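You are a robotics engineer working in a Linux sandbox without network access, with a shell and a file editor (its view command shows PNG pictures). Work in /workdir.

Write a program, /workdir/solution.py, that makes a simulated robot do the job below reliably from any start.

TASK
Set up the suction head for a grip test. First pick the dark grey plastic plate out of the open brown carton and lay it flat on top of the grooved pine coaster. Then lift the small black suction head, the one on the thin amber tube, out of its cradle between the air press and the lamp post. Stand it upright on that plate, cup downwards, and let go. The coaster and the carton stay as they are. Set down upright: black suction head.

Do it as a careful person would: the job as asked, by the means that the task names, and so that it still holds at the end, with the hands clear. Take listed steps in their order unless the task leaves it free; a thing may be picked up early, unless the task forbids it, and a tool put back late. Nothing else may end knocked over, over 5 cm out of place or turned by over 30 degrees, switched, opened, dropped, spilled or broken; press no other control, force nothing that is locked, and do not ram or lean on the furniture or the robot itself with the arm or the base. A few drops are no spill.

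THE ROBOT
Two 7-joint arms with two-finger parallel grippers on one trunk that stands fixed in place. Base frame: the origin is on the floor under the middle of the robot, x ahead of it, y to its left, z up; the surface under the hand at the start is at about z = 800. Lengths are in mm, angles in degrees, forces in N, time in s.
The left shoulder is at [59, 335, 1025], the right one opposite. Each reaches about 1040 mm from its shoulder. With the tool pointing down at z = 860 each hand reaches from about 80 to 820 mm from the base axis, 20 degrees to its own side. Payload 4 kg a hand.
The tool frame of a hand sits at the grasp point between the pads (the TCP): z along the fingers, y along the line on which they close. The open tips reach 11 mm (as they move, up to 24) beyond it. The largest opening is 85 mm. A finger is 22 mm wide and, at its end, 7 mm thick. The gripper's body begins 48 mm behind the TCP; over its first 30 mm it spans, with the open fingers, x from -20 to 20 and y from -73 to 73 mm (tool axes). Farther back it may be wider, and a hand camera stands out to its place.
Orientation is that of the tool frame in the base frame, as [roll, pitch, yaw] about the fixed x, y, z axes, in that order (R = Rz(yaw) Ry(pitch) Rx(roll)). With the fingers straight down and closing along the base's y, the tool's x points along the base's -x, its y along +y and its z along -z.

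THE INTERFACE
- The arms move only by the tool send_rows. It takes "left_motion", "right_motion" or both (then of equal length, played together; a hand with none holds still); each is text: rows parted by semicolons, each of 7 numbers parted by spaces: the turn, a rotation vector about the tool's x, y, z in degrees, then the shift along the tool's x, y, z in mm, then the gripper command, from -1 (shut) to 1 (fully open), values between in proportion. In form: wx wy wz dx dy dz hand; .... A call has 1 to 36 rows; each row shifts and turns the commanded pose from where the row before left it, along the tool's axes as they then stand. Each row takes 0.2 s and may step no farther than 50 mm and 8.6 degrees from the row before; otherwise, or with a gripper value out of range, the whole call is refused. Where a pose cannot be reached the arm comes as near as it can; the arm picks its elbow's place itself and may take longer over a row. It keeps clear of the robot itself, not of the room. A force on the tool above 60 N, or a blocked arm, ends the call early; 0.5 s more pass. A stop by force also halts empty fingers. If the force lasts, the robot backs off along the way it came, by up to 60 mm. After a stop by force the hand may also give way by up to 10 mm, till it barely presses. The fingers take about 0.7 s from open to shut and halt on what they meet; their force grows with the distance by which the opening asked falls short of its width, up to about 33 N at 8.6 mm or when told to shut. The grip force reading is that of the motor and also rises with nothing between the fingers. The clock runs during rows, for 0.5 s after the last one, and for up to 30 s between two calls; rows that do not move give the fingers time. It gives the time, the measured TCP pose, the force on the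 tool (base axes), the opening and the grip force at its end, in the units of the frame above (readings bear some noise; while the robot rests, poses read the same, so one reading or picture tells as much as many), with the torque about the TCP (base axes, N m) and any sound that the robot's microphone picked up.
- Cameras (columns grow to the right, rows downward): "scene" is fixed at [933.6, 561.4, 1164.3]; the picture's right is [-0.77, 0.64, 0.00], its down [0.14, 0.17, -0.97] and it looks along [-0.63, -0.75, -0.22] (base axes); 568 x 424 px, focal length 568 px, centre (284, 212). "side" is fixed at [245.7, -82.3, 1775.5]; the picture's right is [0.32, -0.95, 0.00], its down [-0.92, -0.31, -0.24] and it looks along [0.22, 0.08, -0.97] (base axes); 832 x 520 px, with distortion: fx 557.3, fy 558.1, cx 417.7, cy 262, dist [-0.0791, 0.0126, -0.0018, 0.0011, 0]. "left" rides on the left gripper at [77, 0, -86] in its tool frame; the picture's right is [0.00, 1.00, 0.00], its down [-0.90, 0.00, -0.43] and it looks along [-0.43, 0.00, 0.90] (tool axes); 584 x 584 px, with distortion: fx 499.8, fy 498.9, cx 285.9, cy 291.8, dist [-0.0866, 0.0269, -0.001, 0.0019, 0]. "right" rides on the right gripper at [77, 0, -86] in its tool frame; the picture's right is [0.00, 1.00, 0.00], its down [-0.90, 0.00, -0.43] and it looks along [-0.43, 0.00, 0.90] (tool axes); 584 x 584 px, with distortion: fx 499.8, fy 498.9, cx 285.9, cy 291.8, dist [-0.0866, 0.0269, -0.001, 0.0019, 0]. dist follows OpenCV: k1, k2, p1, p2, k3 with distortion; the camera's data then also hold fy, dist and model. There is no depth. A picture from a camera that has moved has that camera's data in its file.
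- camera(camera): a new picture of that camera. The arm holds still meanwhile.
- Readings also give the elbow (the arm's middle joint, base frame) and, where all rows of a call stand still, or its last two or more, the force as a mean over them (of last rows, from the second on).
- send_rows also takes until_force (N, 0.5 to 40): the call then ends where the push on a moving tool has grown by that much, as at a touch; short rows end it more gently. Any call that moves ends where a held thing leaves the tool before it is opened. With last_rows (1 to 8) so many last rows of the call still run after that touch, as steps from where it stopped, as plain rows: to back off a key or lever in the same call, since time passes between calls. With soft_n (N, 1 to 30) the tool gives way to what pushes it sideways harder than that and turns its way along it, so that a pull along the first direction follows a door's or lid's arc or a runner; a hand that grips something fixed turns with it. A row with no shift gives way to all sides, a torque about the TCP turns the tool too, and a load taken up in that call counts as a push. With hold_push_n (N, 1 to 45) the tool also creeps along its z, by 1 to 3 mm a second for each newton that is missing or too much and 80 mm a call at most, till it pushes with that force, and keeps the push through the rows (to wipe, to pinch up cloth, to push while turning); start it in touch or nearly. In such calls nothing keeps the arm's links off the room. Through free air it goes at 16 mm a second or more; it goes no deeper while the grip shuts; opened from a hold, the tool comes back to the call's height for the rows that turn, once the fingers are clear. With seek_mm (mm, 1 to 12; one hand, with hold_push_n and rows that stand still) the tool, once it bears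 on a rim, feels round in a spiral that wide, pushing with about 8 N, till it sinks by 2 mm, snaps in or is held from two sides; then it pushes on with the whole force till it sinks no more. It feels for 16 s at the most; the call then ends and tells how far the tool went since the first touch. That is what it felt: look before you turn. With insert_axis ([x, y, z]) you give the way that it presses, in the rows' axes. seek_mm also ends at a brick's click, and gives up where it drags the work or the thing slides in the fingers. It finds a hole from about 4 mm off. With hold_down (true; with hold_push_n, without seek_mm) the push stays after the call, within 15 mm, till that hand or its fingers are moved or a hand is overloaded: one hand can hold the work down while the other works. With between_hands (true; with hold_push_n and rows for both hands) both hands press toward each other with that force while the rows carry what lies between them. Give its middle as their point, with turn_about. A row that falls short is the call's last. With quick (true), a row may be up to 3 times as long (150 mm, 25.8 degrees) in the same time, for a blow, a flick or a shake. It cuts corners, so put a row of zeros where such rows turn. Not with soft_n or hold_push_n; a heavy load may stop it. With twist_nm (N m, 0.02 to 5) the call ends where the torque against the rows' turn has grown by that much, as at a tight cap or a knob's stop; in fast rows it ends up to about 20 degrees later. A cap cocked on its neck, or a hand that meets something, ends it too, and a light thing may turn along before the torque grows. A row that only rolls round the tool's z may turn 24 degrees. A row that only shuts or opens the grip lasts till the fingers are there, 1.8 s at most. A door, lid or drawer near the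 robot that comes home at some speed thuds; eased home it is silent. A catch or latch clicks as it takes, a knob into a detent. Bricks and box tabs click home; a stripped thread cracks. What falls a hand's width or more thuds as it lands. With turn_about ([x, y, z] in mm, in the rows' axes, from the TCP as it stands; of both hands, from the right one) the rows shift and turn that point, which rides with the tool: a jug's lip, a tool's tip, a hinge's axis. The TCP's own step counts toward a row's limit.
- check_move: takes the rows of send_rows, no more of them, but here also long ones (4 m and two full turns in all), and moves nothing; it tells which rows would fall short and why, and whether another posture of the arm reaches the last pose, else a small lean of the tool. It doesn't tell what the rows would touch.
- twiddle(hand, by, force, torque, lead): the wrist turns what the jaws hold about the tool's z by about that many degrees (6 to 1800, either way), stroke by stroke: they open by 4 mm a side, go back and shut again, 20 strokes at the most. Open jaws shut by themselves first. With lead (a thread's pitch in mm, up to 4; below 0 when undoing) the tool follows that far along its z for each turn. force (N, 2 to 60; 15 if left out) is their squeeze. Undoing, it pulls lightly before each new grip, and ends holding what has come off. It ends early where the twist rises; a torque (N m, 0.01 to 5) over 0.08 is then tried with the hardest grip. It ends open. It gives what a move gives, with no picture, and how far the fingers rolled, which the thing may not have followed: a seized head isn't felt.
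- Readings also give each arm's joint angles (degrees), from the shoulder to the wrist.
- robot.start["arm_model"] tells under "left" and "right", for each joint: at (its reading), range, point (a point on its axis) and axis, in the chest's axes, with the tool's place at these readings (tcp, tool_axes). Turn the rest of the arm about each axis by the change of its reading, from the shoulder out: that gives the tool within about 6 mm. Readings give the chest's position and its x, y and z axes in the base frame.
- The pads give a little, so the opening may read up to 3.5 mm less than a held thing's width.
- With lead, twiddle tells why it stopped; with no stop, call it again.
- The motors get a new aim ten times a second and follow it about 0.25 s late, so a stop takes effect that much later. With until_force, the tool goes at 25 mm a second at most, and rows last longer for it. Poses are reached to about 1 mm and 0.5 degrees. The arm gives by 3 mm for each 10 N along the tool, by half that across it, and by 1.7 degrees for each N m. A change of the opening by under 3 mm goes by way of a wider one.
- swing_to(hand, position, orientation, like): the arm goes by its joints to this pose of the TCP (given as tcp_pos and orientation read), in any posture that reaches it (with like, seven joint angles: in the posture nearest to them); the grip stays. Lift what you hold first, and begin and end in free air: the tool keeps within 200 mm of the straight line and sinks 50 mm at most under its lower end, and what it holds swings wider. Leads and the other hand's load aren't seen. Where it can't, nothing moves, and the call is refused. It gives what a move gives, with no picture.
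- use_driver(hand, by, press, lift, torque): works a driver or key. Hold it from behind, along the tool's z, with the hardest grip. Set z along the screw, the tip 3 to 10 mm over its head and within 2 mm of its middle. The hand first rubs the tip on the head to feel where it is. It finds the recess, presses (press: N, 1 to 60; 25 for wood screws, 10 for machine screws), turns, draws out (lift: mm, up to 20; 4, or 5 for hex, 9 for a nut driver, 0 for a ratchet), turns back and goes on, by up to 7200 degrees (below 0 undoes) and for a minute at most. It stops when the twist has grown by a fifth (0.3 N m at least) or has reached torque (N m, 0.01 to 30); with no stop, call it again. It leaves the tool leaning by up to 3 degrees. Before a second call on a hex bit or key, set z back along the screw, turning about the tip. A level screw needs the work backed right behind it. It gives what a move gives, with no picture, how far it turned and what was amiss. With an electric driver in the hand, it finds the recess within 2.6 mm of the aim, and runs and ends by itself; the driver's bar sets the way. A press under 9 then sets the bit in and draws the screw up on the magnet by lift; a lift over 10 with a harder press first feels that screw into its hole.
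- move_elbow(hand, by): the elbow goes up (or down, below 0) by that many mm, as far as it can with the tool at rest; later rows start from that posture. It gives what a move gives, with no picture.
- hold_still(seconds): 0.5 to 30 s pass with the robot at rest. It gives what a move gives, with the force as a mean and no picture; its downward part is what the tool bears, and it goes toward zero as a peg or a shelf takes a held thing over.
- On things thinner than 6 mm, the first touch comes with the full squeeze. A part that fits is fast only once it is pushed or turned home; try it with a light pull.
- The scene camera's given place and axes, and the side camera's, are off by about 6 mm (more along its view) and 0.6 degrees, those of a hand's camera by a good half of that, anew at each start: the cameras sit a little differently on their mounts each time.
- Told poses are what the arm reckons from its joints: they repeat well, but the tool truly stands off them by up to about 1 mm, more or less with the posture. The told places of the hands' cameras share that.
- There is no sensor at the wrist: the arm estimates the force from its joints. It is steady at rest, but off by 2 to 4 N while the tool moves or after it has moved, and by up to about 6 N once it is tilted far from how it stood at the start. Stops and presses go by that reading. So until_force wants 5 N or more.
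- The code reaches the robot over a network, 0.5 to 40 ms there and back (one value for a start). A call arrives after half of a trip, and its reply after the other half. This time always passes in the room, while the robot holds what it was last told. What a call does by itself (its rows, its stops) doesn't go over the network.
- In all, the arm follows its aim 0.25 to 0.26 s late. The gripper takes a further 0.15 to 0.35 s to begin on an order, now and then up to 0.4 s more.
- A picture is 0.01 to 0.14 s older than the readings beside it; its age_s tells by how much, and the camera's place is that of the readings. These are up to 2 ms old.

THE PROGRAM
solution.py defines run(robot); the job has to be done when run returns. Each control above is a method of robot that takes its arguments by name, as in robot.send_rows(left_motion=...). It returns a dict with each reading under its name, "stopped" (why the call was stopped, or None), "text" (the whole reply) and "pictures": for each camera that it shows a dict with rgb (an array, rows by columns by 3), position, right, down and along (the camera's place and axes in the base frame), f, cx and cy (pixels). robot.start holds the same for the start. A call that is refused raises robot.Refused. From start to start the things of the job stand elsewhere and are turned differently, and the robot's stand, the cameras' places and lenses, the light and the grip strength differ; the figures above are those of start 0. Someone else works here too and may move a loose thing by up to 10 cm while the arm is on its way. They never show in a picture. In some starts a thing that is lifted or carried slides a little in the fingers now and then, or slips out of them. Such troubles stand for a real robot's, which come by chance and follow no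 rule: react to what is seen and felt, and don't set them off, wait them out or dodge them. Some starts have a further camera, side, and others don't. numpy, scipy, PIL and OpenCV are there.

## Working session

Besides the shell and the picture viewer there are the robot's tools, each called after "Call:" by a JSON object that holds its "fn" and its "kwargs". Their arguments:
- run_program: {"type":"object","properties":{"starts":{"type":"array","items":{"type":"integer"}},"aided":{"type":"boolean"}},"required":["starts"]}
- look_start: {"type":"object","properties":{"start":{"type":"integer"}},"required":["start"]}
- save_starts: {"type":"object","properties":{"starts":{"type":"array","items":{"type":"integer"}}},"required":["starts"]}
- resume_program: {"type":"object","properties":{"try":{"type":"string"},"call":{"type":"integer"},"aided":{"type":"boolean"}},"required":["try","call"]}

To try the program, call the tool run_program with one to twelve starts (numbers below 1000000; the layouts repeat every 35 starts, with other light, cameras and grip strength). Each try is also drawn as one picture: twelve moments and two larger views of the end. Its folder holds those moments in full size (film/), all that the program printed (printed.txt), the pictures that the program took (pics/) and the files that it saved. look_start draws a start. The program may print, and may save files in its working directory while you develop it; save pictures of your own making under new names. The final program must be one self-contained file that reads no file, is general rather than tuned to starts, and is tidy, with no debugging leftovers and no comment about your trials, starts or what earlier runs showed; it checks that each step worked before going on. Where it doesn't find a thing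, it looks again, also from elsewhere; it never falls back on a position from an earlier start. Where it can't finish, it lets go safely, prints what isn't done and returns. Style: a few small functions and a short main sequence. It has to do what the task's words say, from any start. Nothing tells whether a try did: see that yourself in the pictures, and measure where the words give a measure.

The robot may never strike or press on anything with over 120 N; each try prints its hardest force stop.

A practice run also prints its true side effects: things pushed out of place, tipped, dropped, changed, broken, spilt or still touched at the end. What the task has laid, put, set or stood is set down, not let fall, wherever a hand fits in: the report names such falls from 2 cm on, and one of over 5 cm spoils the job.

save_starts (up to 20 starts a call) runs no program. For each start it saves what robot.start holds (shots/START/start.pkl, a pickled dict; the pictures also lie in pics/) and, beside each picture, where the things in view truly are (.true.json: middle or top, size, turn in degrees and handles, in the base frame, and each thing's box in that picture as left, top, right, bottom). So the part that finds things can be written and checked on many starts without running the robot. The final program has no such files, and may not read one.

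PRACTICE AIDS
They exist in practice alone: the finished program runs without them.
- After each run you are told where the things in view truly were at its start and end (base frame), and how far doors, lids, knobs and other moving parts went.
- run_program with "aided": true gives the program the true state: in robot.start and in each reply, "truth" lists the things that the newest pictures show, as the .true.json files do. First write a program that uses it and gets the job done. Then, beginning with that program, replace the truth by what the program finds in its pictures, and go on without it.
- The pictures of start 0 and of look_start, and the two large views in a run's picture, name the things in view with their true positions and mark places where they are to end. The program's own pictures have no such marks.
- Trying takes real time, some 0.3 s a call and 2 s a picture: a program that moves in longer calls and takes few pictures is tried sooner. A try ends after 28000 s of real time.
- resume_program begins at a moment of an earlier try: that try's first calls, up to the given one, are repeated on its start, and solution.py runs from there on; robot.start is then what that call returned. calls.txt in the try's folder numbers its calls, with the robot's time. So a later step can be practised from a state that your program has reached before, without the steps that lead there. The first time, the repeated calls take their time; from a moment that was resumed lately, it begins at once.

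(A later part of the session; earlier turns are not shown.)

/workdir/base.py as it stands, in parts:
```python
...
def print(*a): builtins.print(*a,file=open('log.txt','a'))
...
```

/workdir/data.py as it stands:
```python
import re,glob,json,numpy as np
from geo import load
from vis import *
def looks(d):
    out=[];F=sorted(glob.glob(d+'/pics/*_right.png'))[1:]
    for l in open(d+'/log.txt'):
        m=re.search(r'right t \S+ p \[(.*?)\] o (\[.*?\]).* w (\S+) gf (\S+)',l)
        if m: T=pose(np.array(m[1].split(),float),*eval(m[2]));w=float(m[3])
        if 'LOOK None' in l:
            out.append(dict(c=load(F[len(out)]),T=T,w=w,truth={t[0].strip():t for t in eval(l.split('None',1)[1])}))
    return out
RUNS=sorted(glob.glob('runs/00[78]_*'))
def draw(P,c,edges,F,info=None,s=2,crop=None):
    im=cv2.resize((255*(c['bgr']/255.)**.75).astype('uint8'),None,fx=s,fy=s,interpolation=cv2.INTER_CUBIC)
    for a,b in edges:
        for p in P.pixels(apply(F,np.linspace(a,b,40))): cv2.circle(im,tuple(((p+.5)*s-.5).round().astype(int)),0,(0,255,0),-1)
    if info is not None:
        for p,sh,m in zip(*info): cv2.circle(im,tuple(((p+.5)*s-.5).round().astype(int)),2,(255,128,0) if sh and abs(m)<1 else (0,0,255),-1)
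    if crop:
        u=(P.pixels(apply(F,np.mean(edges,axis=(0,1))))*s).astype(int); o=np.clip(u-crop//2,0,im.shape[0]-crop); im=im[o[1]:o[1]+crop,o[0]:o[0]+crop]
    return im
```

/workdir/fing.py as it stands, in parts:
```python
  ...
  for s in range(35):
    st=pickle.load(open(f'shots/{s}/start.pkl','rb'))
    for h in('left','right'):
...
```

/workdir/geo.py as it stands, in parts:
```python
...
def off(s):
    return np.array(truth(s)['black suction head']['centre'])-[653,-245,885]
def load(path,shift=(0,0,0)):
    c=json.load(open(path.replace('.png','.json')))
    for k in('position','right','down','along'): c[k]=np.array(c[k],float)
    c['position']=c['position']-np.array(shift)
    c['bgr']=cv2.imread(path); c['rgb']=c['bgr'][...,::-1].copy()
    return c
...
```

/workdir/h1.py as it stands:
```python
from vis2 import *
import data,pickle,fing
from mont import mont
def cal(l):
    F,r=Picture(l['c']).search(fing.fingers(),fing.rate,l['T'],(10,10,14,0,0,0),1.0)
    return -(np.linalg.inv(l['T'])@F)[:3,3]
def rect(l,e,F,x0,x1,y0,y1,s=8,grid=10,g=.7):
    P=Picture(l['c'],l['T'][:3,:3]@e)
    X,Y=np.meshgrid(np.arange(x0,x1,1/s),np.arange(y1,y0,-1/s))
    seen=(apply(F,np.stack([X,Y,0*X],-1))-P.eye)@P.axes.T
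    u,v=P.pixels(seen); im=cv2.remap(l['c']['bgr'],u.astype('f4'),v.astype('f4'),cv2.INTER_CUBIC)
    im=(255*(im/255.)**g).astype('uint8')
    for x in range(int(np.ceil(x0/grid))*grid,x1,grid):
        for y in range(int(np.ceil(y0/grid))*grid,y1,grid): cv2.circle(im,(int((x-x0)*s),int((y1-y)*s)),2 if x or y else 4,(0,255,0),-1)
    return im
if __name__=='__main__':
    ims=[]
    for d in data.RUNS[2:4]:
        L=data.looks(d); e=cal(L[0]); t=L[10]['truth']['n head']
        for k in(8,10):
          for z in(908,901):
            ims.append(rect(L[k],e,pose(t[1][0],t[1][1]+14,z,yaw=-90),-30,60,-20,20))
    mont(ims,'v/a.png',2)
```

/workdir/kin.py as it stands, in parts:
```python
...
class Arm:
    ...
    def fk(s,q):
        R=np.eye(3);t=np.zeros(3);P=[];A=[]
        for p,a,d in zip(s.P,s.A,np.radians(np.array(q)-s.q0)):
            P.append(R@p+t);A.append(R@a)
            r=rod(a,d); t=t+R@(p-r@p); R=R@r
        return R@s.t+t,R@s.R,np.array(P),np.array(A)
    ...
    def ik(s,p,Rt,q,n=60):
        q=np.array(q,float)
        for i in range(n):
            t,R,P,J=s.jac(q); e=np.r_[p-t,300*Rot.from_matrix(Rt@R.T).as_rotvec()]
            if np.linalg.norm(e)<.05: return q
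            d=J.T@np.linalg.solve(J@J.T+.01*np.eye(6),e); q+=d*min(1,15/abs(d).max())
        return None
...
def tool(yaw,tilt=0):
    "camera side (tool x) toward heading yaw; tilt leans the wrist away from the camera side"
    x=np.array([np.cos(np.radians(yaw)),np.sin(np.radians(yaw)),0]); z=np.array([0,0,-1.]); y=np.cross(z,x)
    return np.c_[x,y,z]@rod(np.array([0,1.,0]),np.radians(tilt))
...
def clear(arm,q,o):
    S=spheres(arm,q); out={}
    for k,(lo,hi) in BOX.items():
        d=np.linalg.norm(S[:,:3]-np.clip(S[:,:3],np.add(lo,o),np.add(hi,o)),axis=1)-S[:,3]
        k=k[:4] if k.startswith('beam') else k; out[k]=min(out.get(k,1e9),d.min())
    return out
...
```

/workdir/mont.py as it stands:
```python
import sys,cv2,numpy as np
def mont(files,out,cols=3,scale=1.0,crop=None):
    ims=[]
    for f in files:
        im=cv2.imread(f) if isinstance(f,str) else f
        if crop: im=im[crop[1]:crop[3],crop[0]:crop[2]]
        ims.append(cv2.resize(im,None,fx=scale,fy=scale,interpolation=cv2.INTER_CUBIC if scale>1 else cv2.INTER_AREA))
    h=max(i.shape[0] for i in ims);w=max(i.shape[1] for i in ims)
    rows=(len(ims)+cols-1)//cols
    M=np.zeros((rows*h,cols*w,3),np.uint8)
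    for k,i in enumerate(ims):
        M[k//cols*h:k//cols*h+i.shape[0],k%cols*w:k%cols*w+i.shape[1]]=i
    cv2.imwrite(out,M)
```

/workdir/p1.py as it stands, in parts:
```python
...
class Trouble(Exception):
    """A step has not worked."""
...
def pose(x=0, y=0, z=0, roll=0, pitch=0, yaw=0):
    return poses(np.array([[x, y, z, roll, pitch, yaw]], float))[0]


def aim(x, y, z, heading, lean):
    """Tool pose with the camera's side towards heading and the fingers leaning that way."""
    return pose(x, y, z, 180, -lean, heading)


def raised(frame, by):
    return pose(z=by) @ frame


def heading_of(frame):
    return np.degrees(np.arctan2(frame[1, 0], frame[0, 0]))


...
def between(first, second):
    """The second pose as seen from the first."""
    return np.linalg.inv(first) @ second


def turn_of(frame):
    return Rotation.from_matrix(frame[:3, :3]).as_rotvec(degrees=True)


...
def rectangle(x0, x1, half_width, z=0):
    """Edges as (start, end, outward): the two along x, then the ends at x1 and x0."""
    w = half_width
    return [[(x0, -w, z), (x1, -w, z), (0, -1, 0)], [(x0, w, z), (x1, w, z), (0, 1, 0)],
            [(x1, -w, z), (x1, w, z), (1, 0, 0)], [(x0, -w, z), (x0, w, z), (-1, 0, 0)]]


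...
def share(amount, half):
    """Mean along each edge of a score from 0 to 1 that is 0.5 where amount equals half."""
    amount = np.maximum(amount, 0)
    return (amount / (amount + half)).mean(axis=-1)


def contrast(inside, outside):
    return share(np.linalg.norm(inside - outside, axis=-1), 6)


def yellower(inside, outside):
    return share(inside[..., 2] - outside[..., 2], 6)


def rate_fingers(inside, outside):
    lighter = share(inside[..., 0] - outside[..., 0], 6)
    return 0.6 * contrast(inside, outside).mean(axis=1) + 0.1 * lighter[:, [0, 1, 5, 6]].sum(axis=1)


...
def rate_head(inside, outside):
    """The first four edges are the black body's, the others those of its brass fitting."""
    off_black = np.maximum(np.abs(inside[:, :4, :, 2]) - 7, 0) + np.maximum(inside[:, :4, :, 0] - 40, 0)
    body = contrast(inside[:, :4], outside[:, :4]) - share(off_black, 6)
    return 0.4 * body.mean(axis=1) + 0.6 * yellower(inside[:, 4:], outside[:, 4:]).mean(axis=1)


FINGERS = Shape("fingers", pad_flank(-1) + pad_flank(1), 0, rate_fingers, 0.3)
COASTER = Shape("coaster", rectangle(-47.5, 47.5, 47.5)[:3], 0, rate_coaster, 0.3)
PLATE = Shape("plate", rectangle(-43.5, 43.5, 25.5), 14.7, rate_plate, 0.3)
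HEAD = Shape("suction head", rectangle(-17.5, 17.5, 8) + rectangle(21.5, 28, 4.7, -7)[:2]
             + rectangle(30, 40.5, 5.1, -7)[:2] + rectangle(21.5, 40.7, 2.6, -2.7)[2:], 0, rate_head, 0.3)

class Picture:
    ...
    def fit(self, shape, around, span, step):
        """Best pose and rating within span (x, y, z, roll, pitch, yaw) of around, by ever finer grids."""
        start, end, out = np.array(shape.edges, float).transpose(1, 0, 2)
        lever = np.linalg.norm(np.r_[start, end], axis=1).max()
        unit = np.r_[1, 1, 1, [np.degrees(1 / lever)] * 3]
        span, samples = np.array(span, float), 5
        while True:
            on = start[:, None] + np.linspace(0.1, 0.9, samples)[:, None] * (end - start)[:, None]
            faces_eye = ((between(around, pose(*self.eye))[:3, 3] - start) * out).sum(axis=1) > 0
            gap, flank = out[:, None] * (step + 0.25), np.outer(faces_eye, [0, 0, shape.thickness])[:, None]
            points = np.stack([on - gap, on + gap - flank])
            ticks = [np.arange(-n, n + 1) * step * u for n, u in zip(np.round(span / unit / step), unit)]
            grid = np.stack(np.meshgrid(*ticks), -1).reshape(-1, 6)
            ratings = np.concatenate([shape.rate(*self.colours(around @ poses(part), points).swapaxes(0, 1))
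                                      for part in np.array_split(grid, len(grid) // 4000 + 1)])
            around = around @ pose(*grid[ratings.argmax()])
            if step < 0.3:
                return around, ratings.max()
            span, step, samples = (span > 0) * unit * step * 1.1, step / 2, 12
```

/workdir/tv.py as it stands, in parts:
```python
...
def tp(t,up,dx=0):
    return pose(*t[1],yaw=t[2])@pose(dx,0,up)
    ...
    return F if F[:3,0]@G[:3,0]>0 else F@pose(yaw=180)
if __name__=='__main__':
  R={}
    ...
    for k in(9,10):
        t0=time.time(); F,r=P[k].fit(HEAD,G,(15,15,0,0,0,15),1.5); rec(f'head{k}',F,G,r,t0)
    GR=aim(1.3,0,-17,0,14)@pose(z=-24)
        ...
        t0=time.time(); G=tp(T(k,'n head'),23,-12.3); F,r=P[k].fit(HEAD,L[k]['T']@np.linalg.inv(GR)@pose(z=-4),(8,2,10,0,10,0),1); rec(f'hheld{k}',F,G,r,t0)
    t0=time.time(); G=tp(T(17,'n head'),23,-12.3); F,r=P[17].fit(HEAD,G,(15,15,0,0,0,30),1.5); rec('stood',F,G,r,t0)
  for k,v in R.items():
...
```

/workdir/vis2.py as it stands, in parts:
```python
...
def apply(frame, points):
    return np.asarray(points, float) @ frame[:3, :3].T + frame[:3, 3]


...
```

View /workdir/v/a.png

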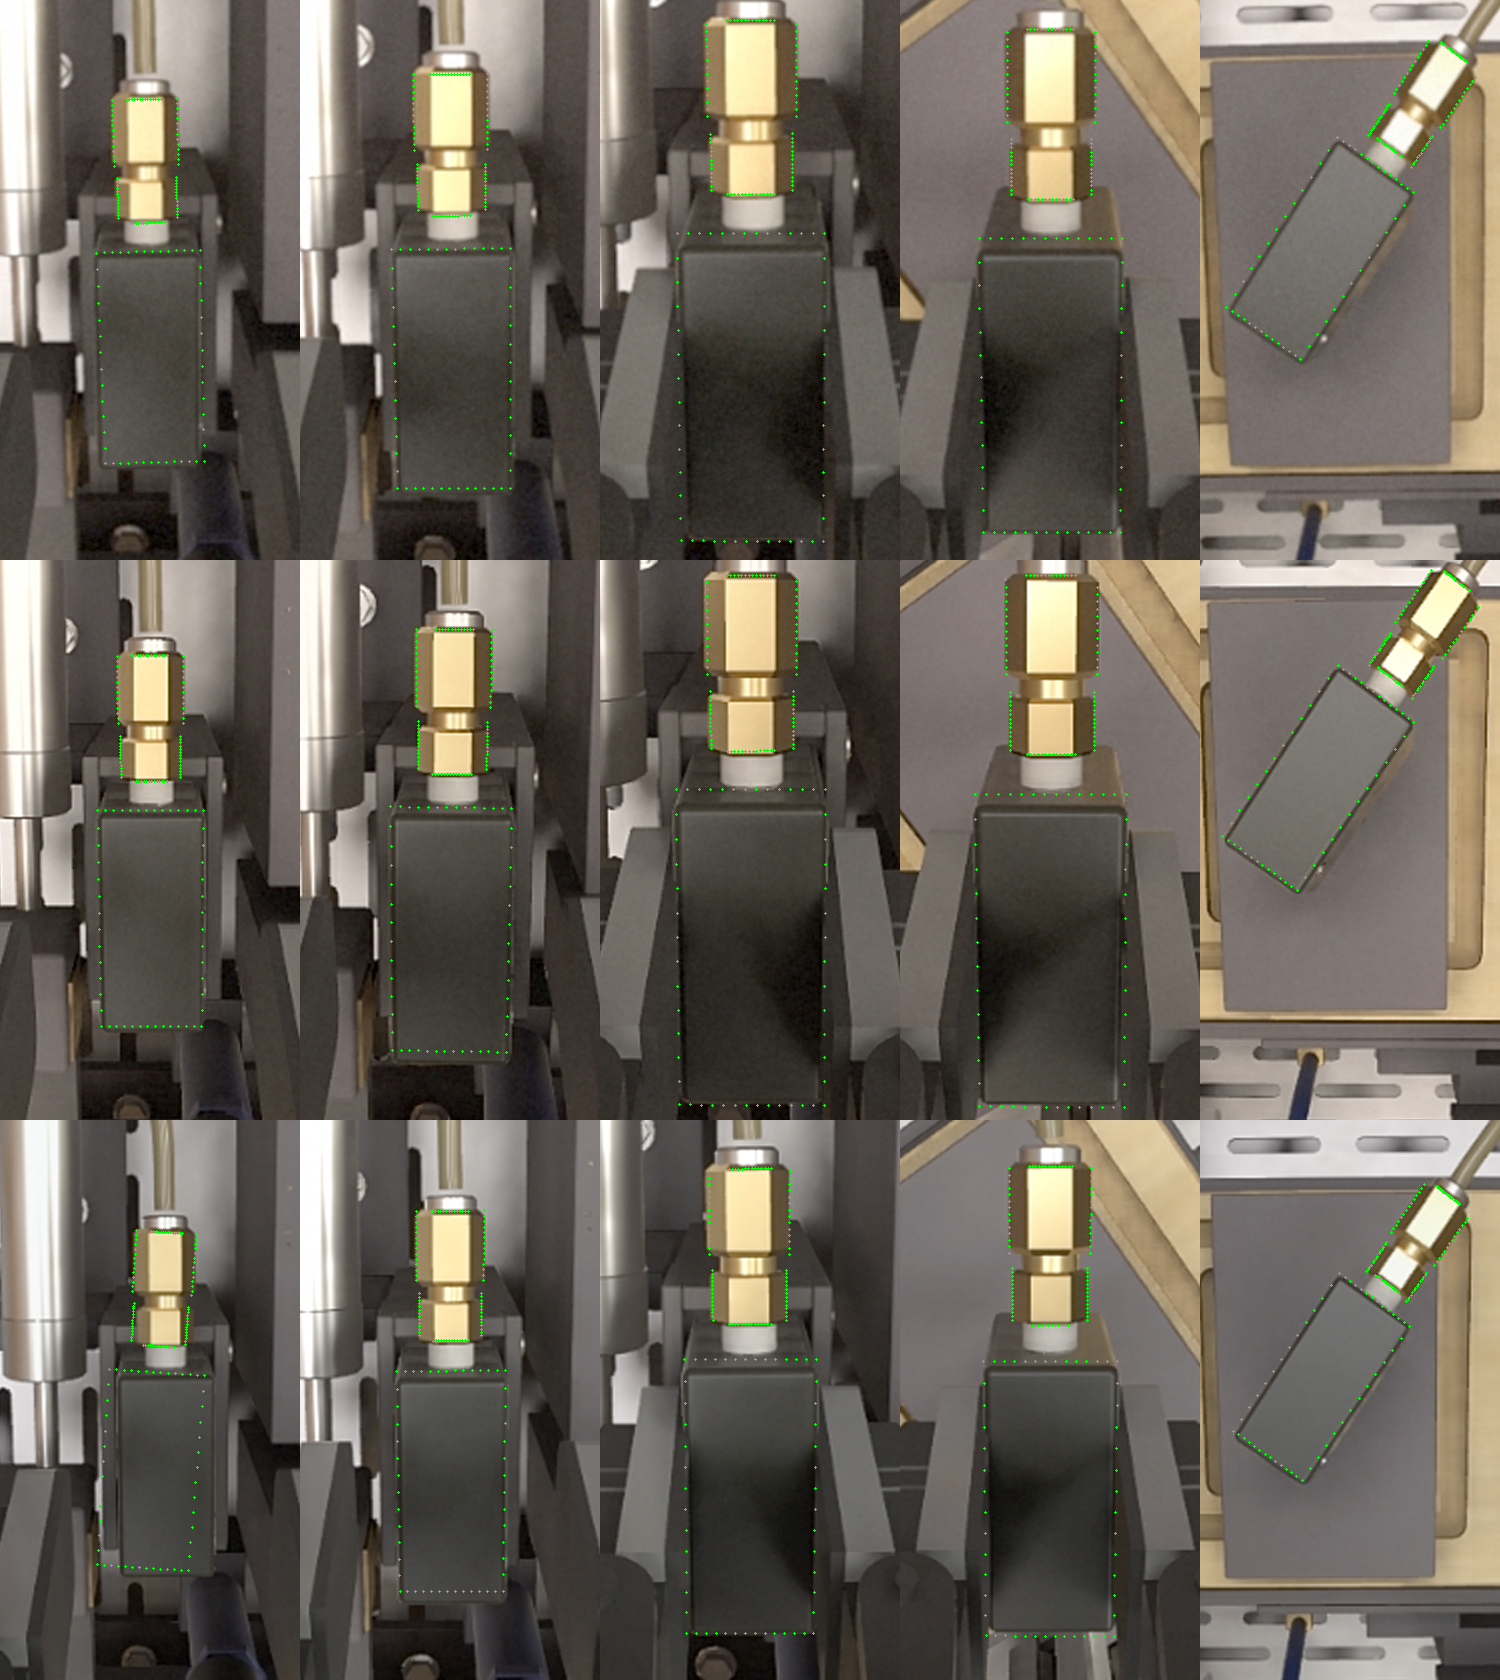

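```bash
cd /workdir && cat > hm.py <<'E'
from tv import *
from h1 import rect
from mont import mont
ims=[]
for d in data.RUNS[3:4]+data.RUNS[8:9]:
    L=data.looks(d)
    F,r=Picture(L[0]['c'],0).fit(FINGERS,L[0]['T'],(10,10,14,0,0,0),1); e=-between(L[0]['T'],F)[:3,3]
    for k in(8,10,11,17):
        l=L[k]; P=Picture(l['c'],l['T'][:3,:3]@e); G=tp(l['truth']['n head'],23,-12.3); G[2,3]=908 if k<17 else 930.7
        print(k,between(G,pose(*P.eye))[:3,3])
        ims.append(rect(l,e,G,-25,50,-14,14,s=11,grid=5,g=.6))
mont([ims[i] for i in (0,4,1,5,2,6,3,7)],'v/a.png',2)
E
python hm.py
```

```text
8 [-32.2  45.7 156.9]
10 [ 46.8   1.2 131.1]
11 [ 47.7  -0.5 105.3]
17 [ -0.9 -18.9 185.6]
8 [-36.4  48.9 169.6]
10 [ 48.3   5.1 143.6]
11 [ 48.4   4.6 118. ]
17 [ -2.9 -10.5 196.6]
```

View /workdir/v/a.png

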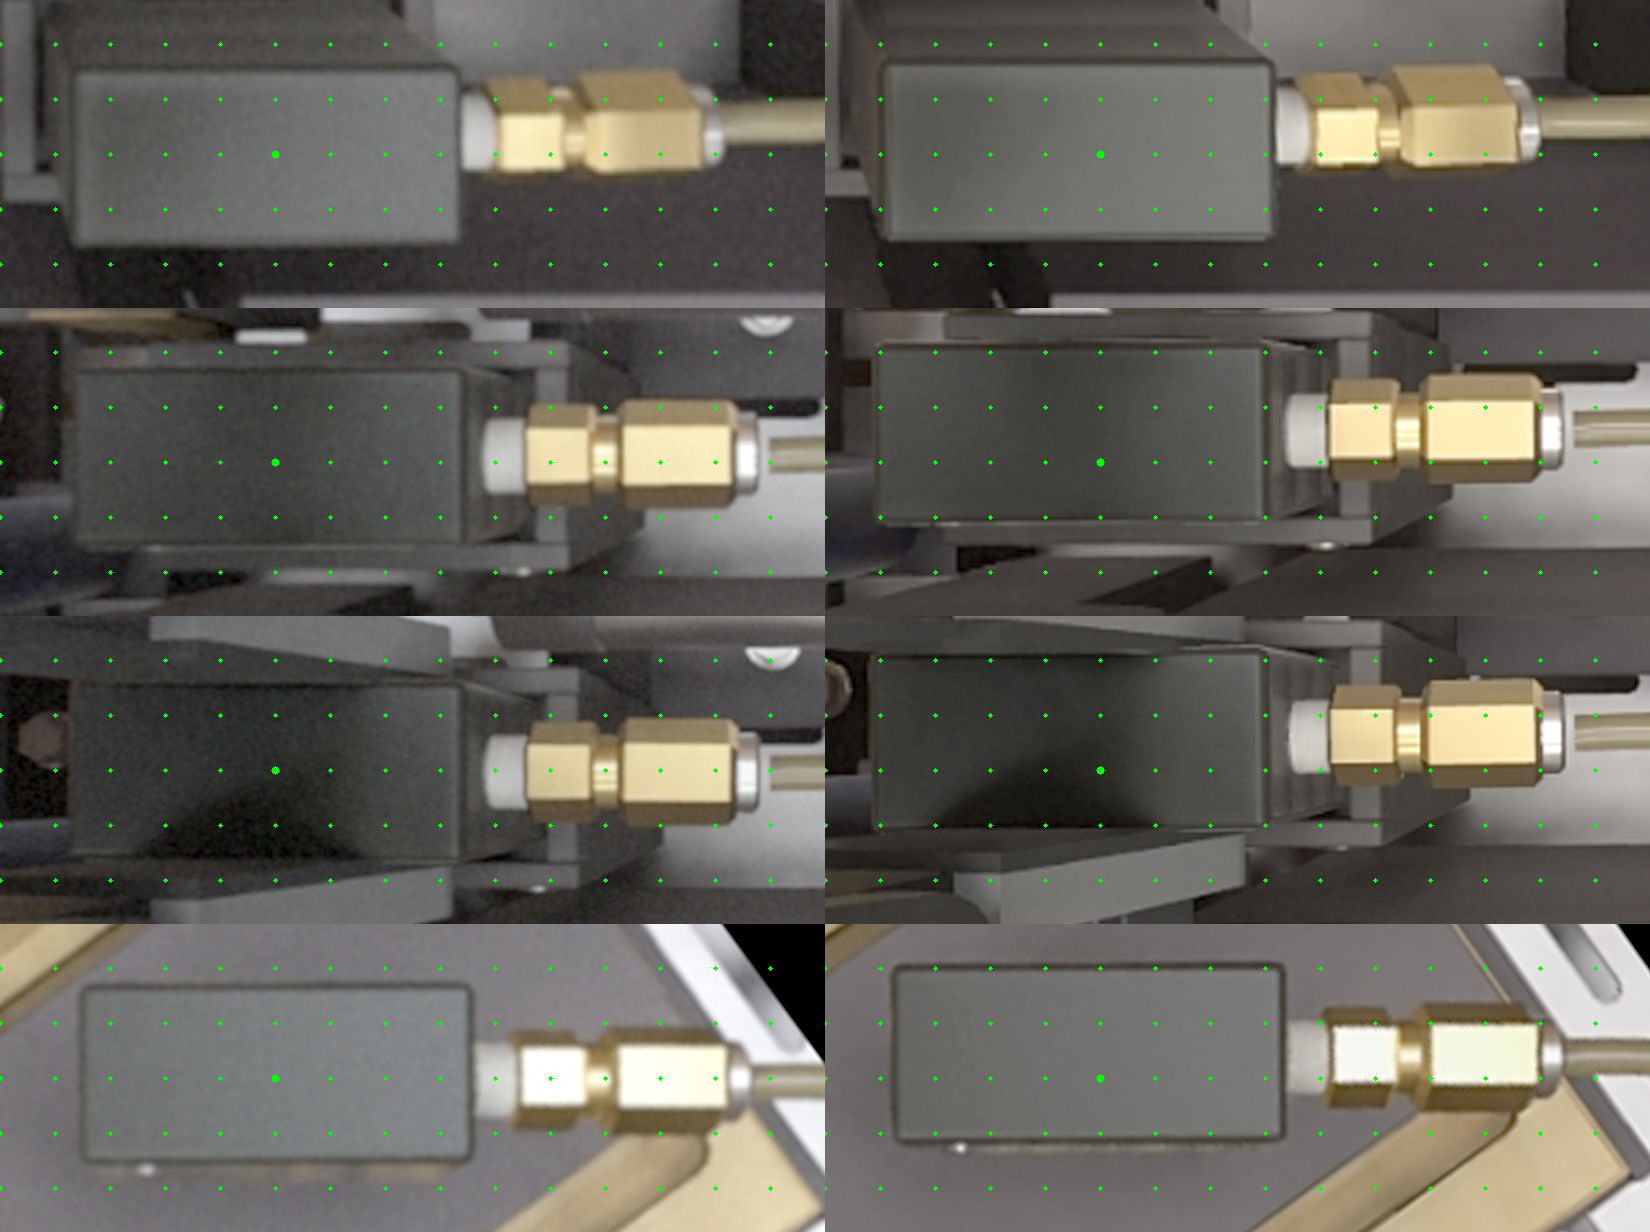

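```bash
cd /workdir && python - <<'E'
s=open('p1.py').read()
s=s.replace('''def yellower(''','''def lighter(inside, outside):
    return share(inside[..., 0] - outside[..., 0], 6)


def yellower(''')
s=s.replace('''    lighter = share(inside[..., 0] - outside[..., 0], 6)
    return 0.6 * contrast(inside, outside).mean(axis=1) + 0.1 * lighter[:, [0, 1, 5, 6]].sum(axis=1)''','''    flanks = lighter(inside, outside)[:, [0, 1, 5, 6]]
    return 0.6 * contrast(inside, outside).mean(axis=1) + 0.4 * flanks.mean(axis=1)''')
s=s.replace('''    body = contrast(inside[:, :4], outside[:, :4]) - share(off_black, 6)
    return 0.4 * body.mean(axis=1) + 0.6 * yellower(inside[:, 4:], outside[:, 4:]).mean(axis=1)''','''    body = lighter(inside[:, :4], outside[:, :4]) - share(off_black, 6)
    return 0.5 * body.mean(axis=1) + 0.5 * yellower(inside[:, 4:], outside[:, 4:]).mean(axis=1)''')
s=s.replace('''rectangle(-17.5, 17.5, 8) + rectangle(21.5, 28, 4.7, -7)[:2]
             + rectangle(30, 40.5, 5.1, -7)[:2] + rectangle(21.5, 40.7, 2.6, -2.7)[2:]''','''rectangle(-17.3, 17.3, 7.7) + rectangle(22.5, 28.6, 4.9, -9.4)[:2]
             + rectangle(31.6, 41.9, 5.1, -9.4)[:2] + rectangle(22.5, 41.9, 2.4, -5)[2:]''')
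s=s.replace("span, step, samples = (span > 0) * unit * step * 1.1, step / 2, 12","step *= 0.7\n            span, samples = (span > 0) * unit * step * 2, 12")
open('p1.py','w').write(s)
s=open('tv.py').read()
s=s.replace("(15,15,0,0,0,15),1.5)","(12,12,0,0,0,15),1)").replace("(15,15,0,0,0,30),1.5)","(15,15,0,0,0,30),1)").replace("23,-12.3","23,-13")
open('tv.py','w').write(s)
E
python tv.py
```

```text
fing       [-0.2 -0.3 -0.   0.   0.   0. ] [0.8 0.7 0.5 0.  0.  0. ] [2.2 1.8 0.9 0.  0.  0. ] 0.61 0.74 0.2
plate0     [-0.5 -0.5  0.2  0.   0.   0.1] [0.8 0.8 0.  0.  0.  0.2] [2.1 1.6 0.2 0.  0.  0.4] 0.5 0.57 0.6
plate1     [ 0.5 -0.4  0.2  0.   0.   0. ] [0.6 0.5 0.  0.  0.  0.2] [1.7 1.  0.2 0.  0.  0.4] 0.6 0.65 0.1
plate1 6d  [ 1.  -0.4 -0.2  0.8  0.9  0. ] [0.5 0.5 0.6 0.5 0.4 0.2] [2.2 1.2 1.7 1.5 1.6 0.4] 0.61 0.65 0.7
held2      [ 0.7 -0.3  0.1  0.1 -0.3 -0. ] [0.4 0.4 0.8 0.1 0.3 0.2] [1.6 1.3 1.6 0.3 0.6 0.3] 0.52 0.57 0.0
held3      [-0.1 -0.2  0.6 -0.2 -0.5  0.2] [0.5 0.4 0.7 0.1 0.4 0.1] [1.2 0.8 1.9 0.3 1.3 0.3] 0.54 0.6 0.0
held4      [ 0.  -0.2  0.   0.  -1.  -0. ] [0.8 0.9 0.4 0.2 0.5 0.2] [1.8 2.  0.9 0.4 2.  0.4] 0.65 0.73 0.0
held5      [-0.5 -0.1  0.4 -0.1 -2.3 -0.1] [1.  1.1 1.  0.1 2.3 0.1] [2.  2.4 2.9 0.3 8.3 0.2] 0.46 0.69 0.0
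held6      [ 0.3 -0.1  0.3  0.1 -2.3  0. ] [0.8 1.2 0.6 0.1 1.6 0.3] [1.9 2.3 1.3 0.2 5.4 0.7] 0.46 0.65 0.0
coaster4   [1.2 0.7 0.  0.  0.  0.1] [0.8 1.  0.  0.  0.  0.1] [2.2 2.6 0.  0.  0.  0.3] 0.63 0.69 0.3
coaster7   [1.1 0.4 0.  0.  0.  0.2] [0.8 1.1 0.  0.  0.  0.2] [2.  2.6 0.  0.  0.  0.5] 0.66 0.72 0.0
coaster17  [1.2 0.5 0.  0.  0.  0.1] [0.9 0.9 0.  0.  0.  0.4] [2.5 2.3 0.  0.  0.  0.9] 0.44 0.66 0.0
laid7      [ 0.3 -0.2  0.2  0.   0.   0.2] [1.  1.2 0.  0.  0.  0.3] [2.  2.6 0.2 0.  0.  0.5] 0.62 0.7 0.1
laid8      [ 0.3 -0.7  0.2  0.   0.   0.1] [0.9 1.5 0.  0.  0.  0.4] [2.1 4.2 0.2 0.  0.  0.9] 0.35 0.59 0.1
laid17     [-0.3 -0.2  0.2  0.   0.   0.3] [1.  1.1 0.  0.  0.  0.4] [1.6 2.1 0.2 0.  0.  0.9] 0.44 0.64 0.1
head8      [-0.1 -0.3  0.   0.   0.   0.6] [1.  0.8 0.  0.  0.  0.3] [1.9 2.  0.  0.  0.  1. ] 0.61 0.67 2.0
head9      [ 0.3  1.2  0.   0.   0.  -1.8] [1.4 1.7 0.  0.  0.  2.4] [2.4 3.9 0.  0.  0.  5. ] 0.43 0.53 0.1
head10     [ 0.1  1.2  0.   0.   0.  -2. ] [1.5 1.7 0.  0.  0.  1.2] [2.  4.4 0.  0.  0.  3. ] 0.46 0.51 0.1
hheld11    [ 0.1 -0.2  0.9 -0.   2.8 -0. ] [1.6 1.4 1.  0.2 1.6 0.3] [2.3 2.8 1.9 0.3 6.2 0.7] 0.44 0.52 0.1
hheld12    [-0.5  0.  -3.1  0.1 -4.   0. ] [1.4 1.5 2.8 0.2 4.5 0.1] [ 3.5  3.2  8.   0.5 11.6  0.2] 0.43 0.48 0.1
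hheld13    [-0.5 -0.2 -0.8 -0.   1.4  0.3] [1.8 1.6 6.5 0.2 5.2 0.4] [ 3.7  3.1 13.2  0.3  8.1  0.9] 0.38 0.47 0.1
hheld14    [-1.5  0.2 -5.8 -0.1 -0.7  0.2] [1.7 1.4 7.1 0.2 6.3 0.3] [ 4.7  2.9 14.4  0.4  9.7  0.8] 0.36 0.44 0.1
stood      [ 0.9  0.3  0.   0.   0.  -1.4] [3.3 1.  0.  0.  0.  5.4] [10.6  2.2  0.   0.   0.  17.4] 0.19 0.5 0.2
```

```bash
cd /workdir && cat > t7.py <<'E'
from kin import *
import geo
def sim(a,q,p,R,n=20):
    t0,R0=a.fk(q)[:2]; w=Rot.from_matrix(R0.T@R).as_rotvec(); Q=[]
    for u in np.linspace(0,1,n+1)[1:]:
        q=a.ik(t0+(np.array(p)-t0)*u,R0@Rot.from_rotvec(w*u).as_matrix(),q); Q.append(q)
        if q is None: break
    return Q
np.set_printoptions(suppress=True,precision=0,linewidth=200)
if __name__=='__main__':
  for s in range(35):
    st=pickle.load(open(f'shots/{s}/start.pkl','rb')); o=geo.off(s); out=f'{s:2} {o[:2]}'
    for h,p,R in(('left',(330,480,1150),tool(-130)),('right',(340,-100,1100),None)):
        a=Arm(st,h); Q=sim(a,a.q0,p,a.R if R is None else R); C=[clear(a,q,o) for q in Q]; c0=clear(a,a.q0,o)
        out+=f' | {np.array(st[h+"_tcp_pos"])} {st[h+"_orientation"][2]:.0f} j7 {a.q0[6]:.0f}->{Q[-1][6]:.0f} lim {(np.minimum(np.array(Q)-a.lim[:,0],a.lim[:,1]-np.array(Q))).min():.0f} clr {min(c0.values()):.0f}->{min(min(c.values()) for c in C):.0f}'
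    print(out.replace('. ',' ').replace('.]',']'))
E
python t7.py
```

```text
 0 [0 0] | [ 496  222 1060] 180 j7 150->160 lim 15 clr 179->194 | [ 406 -217 1084] 180 j7 141->122 lim 30 clr -3->3
 1 [50 50] | [ 427  170 1148] 180 j7 151->159 lim 16 clr 253->263 | [ 436 -147 1049] -180 j7 142->133 lim 33 clr 24->30
 2 [0 0] | [ 423  179 1078] 180 j7 138->159 lim 15 clr 213->223 | [ 402 -224 1090] -180 j7 142->122 lim 30 clr -3->2
 3 [ 0 50] | [ 425  176 1127] -180 j7 152->159 lim 16 clr 207->214 | [ 346 -149 1092] 180 j7 145->135 lim 31 clr 51->53
 4 [  0 -50] | [ 450   95 1109] 180 j7 142->159 lim 16 clr 185->196 | [ 377 -264 1090] 180 j7 131->116 lim 20 clr 18->26
 5 [ 0 50] | [ 416  196 1130] 180 j7 154->159 lim 16 clr 222->229 | [ 351 -135 1155] -180 j7 144->137 lim 24 clr 57->59
 6 [  0 -50] | [ 451   88 1073] 180 j7 142->159 lim 16 clr 169->183 | [ 386 -249 1147] 180 j7 135->114 lim 19 clr 23->29
 7 [0 0] | [ 437  144 1083] 180 j7 146->159 lim 16 clr 187->199 | [ 429 -166 1066] 180 j7 143->132 lim 32 clr 35->38
 8 [0 0] | [ 430  163 1149] -180 j7 150->159 lim 16 clr 224->233 | [ 424 -177 1092] -180 j7 143->129 lim 32 clr 24->28
 9 [0 0] | [ 422  181 1144] 180 j7 148->160 lim 15 clr 236->245 | [ 427 -170 1124] 180 j7 148->134 lim 27 clr 30->34
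10 [ 50 -50] | [ 450   92 1130] 180 j7 145->159 lim 16 clr 235->245 | [ 406 -215 1142] 180 j7 151->128 lim 25 clr 67->74
11 [50  0] | [ 431  160 1144] 180 j7 146->159 lim 16 clr 262->271 | [ 426 -172 1151] -180 j7 149->134 lim 23 clr 49->54
12 [  0 -50] | [ 439  137 1097] -180 j7 145->159 lim 16 clr 208->221 | [ 405 -218 1047] 180 j7 139->122 lim 30 clr 37->44
13 [ 50 -50] | [ 438  136 1063] 180 j7 144->159 lim 16 clr 237->255 | [ 412 -203 1144] -180 j7 149->129 lim 24 clr 72->78
14 [  0 -50] | [ 434  152 1059] 180 j7 139->160 lim 15 clr 214->226 | [ 405 -217 1088] 180 j7 151->129 lim 24 clr 38->45
15 [0 0] | [ 431  160 1070] 180 j7 146->159 lim 16 clr 195->208 | [ 417 -193 1126] 180 j7 147->129 lim 27 clr 9->15
16 [0 0] | [ 431  160 1090] -180 j7 142->159 lim 16 clr 201->211 | [ 431 -161 1122] -180 j7 147->134 lim 27 clr 41->44
17 [0 0] | [ 412  205 1109] 180 j7 153->159 lim 16 clr 244->253 | [ 425 -175 1069] 180 j7 142->129 lim 32 clr 26->30
18 [50  0] | [ 420  184 1113] 180 j7 150->159 lim 16 clr 269->279 | [ 428 -168 1102] -180 j7 144->131 lim 30 clr 50->56
19 [50 50] | [ 482  251 1068] -180 j7 162->159 lim 13 clr 215->227 | [ 422 -183 1129] -180 j7 147->131 lim 26 clr 11->16
20 [0 0] | [ 414  202 1154] 180 j7 155->159 lim 16 clr 256->265 | [ 348 -140 1155] 180 j7 145->137 lim 24 clr 91->93
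21 [  0 -50] | [ 363   99 1149] -180 j7 142->159 lim 16 clr 275->283 | [ 380 -259 1123] -180 j7 131->116 lim 20 clr 21->29
22 [0 0] | [ 441  127 1081] -180 j7 142->159 lim 16 clr 173->188 | [ 415 -198 1085] 180 j7 143->126 lim 31 clr 6->12
23 [  0 -50] | [ 451   88 1100] 180 j7 142->159 lim 16 clr 179->190 | [ 400 -226 1147] -180 j7 149->124 lim 24 clr 31->38
24 [ 50 -50] | [ 365   90 1153] 180 j7 140->159 lim 16 clr 310->319 | [ 410 -208 1131] 180 j7 151->130 lim 25 clr 70->76
25 [  0 -50] | [ 437  143 1095] -180 j7 144->159 lim 16 clr 212->225 | [ 387 -250 1119] 180 j7 140->118 lim 26 clr 22->28
26 [0 0] | [ 412  203 1077] -180 j7 155->159 lim 16 clr 234->244 | [ 414 -201 1074] 180 j7 142->125 lim 31 clr 4->10
27 [0 0] | [ 410  208 1127] 180 j7 156->159 lim 16 clr 251->260 | [ 429 -166 1135] -180 j7 148->134 lim 25 clr 35->38
28 [0 0] | [ 418  192 1082] -180 j7 136->158 lim 15 clr 224->234 | [ 417 -193 1094] 180 j7 138->123 lim 30 clr 9->15
29 [50  0] | [ 417  194 1075] -180 j7 134->145 lim 23 clr 263->277 | [ 437 -146 1066] -180 j7 142->133 lim 33 clr 65->69
30 [50 50] | [ 418  192 1148] 180 j7 150->160 lim 15 clr 268->276 | [ 442 -125 1137] 180 j7 145->136 lim 24 clr 36->40
31 [0 0] | [ 410  208 1154] 180 j7 157->159 lim 16 clr 262->270 | [ 402 -223 1082] 180 j7 142->122 lim 30 clr -3->2
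32 [  0 -50] | [ 362  102 1153] 180 j7 142->158 lim 17 clr 279->286 | [ 386 -251 1149] 180 j7 130->114 lim 16 clr 22->28
33 [0 0] | [ 411  207 1099] 180 j7 156->159 lim 16 clr 242->251 | [ 401 -226 1104] 180 j7 133->116 lim 26 clr -3->3
34 [0 0] | [ 488  239 1064] -180 j7 152->160 lim 15 clr 198->211 | [ 429 -164 1062] 180 j7 143->131 lim 32 clr 36->40
```

View /workdir/shots/0/pics/000_side.png

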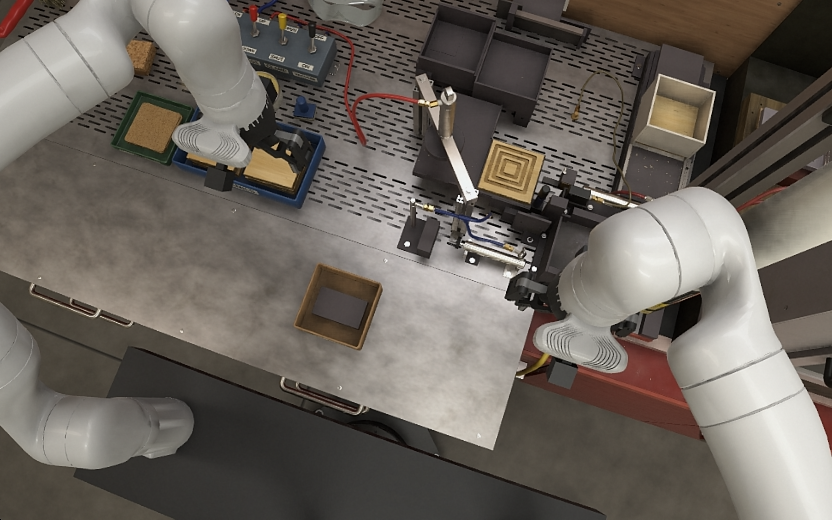

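```bash
cd /workdir && cat > p2.py <<'E'


# The hands

WIDEST = 85


class Hand:
    def __init__(self, robot, side):
        self.robot, self.side, self.opening, self.mount_error = robot, side, WIDEST, np.zeros(3)
        self.note(robot.start)

    def note(self, reply):
        self.pose = pose(*reply[f"{self.side}_tcp_pos"], *reply[f"{self.side}_orientation"])
        self.width = reply[f"{self.side}_width"]
        return reply["stopped"]

    def send(self, rows, **options):
        """Play the rows; give the reason if they were stopped."""
        grip = 2 * self.opening / WIDEST - 1
        lines = [" ".join(f"{v:.3f}" for v in (*row, grip)) for row in rows]
        for first in range(0, len(lines), 36):
            motion = {f"{self.side}_motion": ";".join(lines[first:first + 36])}
            stopped = self.note(self.robot.send_rows(**motion, **options))
            if stopped:
                return stopped
        return None

    def rows(self, goals, step):
        rows = []
        for here, goal in zip((self.pose, *goals), goals):
            change = between(here, goal)
            turn, shift = turn_of(change), change[:3, 3]
            count = int(max(np.linalg.norm(shift) / step, np.linalg.norm(turn) / 7)) + 1
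            for k in range(count):
                back = Rotation.from_rotvec(-turn * k / count, degrees=True)
                rows.append([*turn / count, *back.apply(shift / count)])
        return rows

    def distance(self, goal):
        return np.linalg.norm(goal[:3, 3] - self.pose[:3, 3])

    def move(self, *goals, step=35):
        stopped = self.send(self.rows(goals, step))
        if stopped or self.distance(goals[-1]) > 8:
            raise Trouble(f"the {self.side} hand did not get through its move ({stopped or 'out of reach'})")

    def feel(self, goal, step, force):
        """Go towards goal, but no farther than a touch."""
        self.send(self.rows([goal], step), until_force=force)

    def jaws(self, opening):
        self.opening = opening
        self.send([[0] * 6] * 3)

    def swing(self, goal, like):
        angles = Rotation.from_matrix(goal[:3, :3]).as_euler("xyz", degrees=True)
        stopped = self.note(self.robot.swing_to(hand=self.side, position=goal[:3, 3].tolist(),
                                                orientation=angles.tolist(), like=like))
        if stopped:
            raise Trouble(f"the {self.side} arm did not reach its working posture ({stopped})")

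    def look(self):
        data = self.robot.camera(camera=self.side)["pictures"][self.side]
        return Picture(data, self.pose[:3, :3] @ self.mount_error)

    def find(self, shape, around, span, step):
        """Pose of the shape in a new picture, or None."""
        found, rating = self.look().fit(shape, around, span, step)
        return found if rating >= shape.least else None


# The job

BENCH = 800
PLATE_IN_CARTON = BENCH + 4 + PLATE.thickness
COASTER_TOP = BENCH + 70
HEAD_IN_CRADLE = BENCH + 108
HEAD_HEIGHT = 46
PLATE_GRASP = aim(0, 0, -12.2, 0, 10) @ pose(z=-20.6)
HEAD_GRASP = aim(1.5, 0, -17, 0, 14) @ pose(z=-24)
OVER_BENCH = aim(380, 60, 1050, 90, 10)


def facing(frame, heading, symmetry):
    return frame @ pose(yaw=symmetry * round(((heading - heading_of(frame) + 180) % 360 - 180) / symmetry))


def need(found, what):
    if found is None:
        raise Trouble(what)
    return found


def run(robot):
    hand = Hand(robot, "right")
    try:
        Hand(robot, "left").move(aim(330, 480, 1150, -130, 0))
        hand.move(aim(340, -100, 1100, 180, 0))
        hand.swing(OVER_BENCH, [82, 30, 60, 80, -35, 80, 68])
        seen = need(hand.find(FINGERS, hand.pose, (10, 10, 14, 0, 0, 0), 1), "fingers")
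        hand.mount_error = -between(hand.pose, seen)[:3, 3]
        hand.move(aim(500, -100, 1130, 0, 35))
        coaster = need(hand.find(COASTER, pose(690, -115, COASTER_TOP), (120, 130, 0, 0, 0, 45), 4), "coaster")
        hand.move(coaster @ aim(-290, 190, 180, 90, 10))
        plate = need(hand.find(PLATE, coaster @ pose(-300, 200, PLATE_IN_CARTON - COASTER_TOP, yaw=90), (130, 130, 0, 0, 0, 90), 4), "plate")
        plate = facing(plate, 90, 180)
        hand.opening = 68
        hand.move(raised(plate @ PLATE_GRASP, 70))
        plate = need(hand.find(PLATE, plate, (40, 40, 0, 0, 0, 40), 3), "plate")
        grasp = plate @ PLATE_GRASP
        hand.move(raised(grasp, 50))
        hand.feel(grasp, 8, 10)
        hand.jaws(0)
        hand.move(raised(grasp, 55), step=15)
        hand.find(PLATE, hand.pose @ np.linalg.inv(PLATE_GRASP) @ pose(z=-4), (4, 2, 10, 0, 6, 0), 2)
        hand.move(raised(grasp, 150), coaster @ aim(-219, 25, 140, 45, 10), coaster @ aim(-75, -5, 140, 0, 10), step=40)
        coaster = need(hand.find(COASTER, coaster, (100, 100, 0, 0, 0, 30), 4), "coaster")
        held = need(hand.find(PLATE, hand.pose @ np.linalg.inv(PLATE_GRASP) @ pose(z=-4), (4, 2, 10, 0, 6, 0), 2), "held")
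        goal = coaster @ pose(z=PLATE.thickness) @ PLATE_GRASP
        hand.move(raised(goal, 70), raised(goal, 18), step=25)
        hand.feel(raised(goal, -6), 2, 6)
        hand.look()
        hand.jaws(66)
        hand.move(raised(goal, 80))
        plate = need(hand.find(PLATE, coaster @ pose(z=PLATE.thickness), (30, 30, 0, 0, 0, 30), 2), "laid")
        hand.opening = 28
        hand.move(coaster @ aim(-29, -95, 100, 0, 10))
        head = need(hand.find(HEAD, coaster @ pose(0, -115, HEAD_IN_CRADLE - COASTER_TOP, yaw=-90), (80, 80, 0, 0, 0, 60), 2), "head")
        hand.move(raised(head @ HEAD_GRASP, 45), raised(head @ HEAD_GRASP, 25))
        head = need(hand.find(HEAD, head, (12, 12, 0, 0, 0, 0), 1), "head")
        grasp = head @ HEAD_GRASP
        hand.move(raised(grasp, 22))
        hand.feel(grasp, 4, 8)
        hand.jaws(0)
        hand.look()
        hand.move(raised(grasp, 50), step=8)
        hand.find(HEAD, hand.pose @ np.linalg.inv(HEAD_GRASP) @ pose(z=-4), (2, 2, 10, 0, 0, 0), 1)
        goal = plate @ pose(z=HEAD_HEIGHT, yaw=-35) @ HEAD_GRASP
        hand.move(raised(goal, 27), step=15)
        hand.find(HEAD, hand.pose @ np.linalg.inv(HEAD_GRASP) @ pose(z=-4), (2, 2, 10, 0, 0, 0), 1)
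        hand.feel(raised(goal, -6), 1.5, 5)
        hand.look()
        hand.jaws(22)
        hand.jaws(40)
        hand.move(raised(hand.pose, 35), step=10)
        hand.move(coaster @ aim(-60, -15, 140, 0, 10))
        hand.find(HEAD, plate @ pose(z=HEAD_HEIGHT, yaw=-35), (15, 15, 0, 0, 0, 30), 1)
    except (Trouble, robot.Refused) as trouble:
        print("Not done:", trouble)
        hand.look()
        hand.jaws(85)
        hand.look()
E
cat > dev.py <<'E'


# ---- dev logging
import json as _json, time as _time
_run, _fit = run, Picture.fit
def _log(*a): print(*a, file=open('log.txt', 'a'))
_N = {'grey plastic plate': 'plate', 'coaster carton': 'carton', 'grooved pine coaster': 'coaster', 'black suction head': 'head'}
def _v(F): return [round(float(v), 1) for v in (*F[:3, 3], *Rotation.from_matrix(F[:3, :3]).as_euler('xyz', degrees=True))]
def _lfit(self, shape, around, span, step):
    t = _time.process_time(); F, r = _fit(self, shape, around, span, step)
    _log('FIT', _json.dumps(dict(name=shape.name, at=_v(F), r=round(float(r), 2), around=_v(around), span=[float(s) for s in span], step=step, eye=[round(float(v), 2) for v in self.eye], t=round(_time.process_time() - t, 1))))
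    return F, r
Picture.fit = _lfit
class _Proxy:
    def __init__(s, robot): s.r = robot; s.start = robot.start; s.Refused = robot.Refused
    def __getattr__(s, name):
        def call(**k):
            r = getattr(s.r, name)(**k)
            if name == 'camera':
                _log('LOOK', _json.dumps({_N[t['name']]: [*t['centre'], t['yaw'], t['tilt']] for t in r.get('truth', []) if t['name'] in _N}))
            elif 'clock' in r:
                extra = [l for l in r['text'].split('\n') if not l.startswith(('left', 'right', 'chest', 'clock', 'stop'))]
                _log('CALL', _json.dumps(dict(f=name, t=r['clock'], p=[*r['right_tcp_pos'], *r['right_orientation']], w=r['right_width'], gf=r['right_grip_force'], F=r['right_wrist_force'], q=r['right_joint angles'], stop=r['stopped'], x=extra, o={a: b for a, b in k.items() if a.startswith('until')})))
            return r
        return call
def run(robot):
    _run(_Proxy(robot))
E
cat p1.py p2.py dev.py > solution.py
```

```text
(no output)
```

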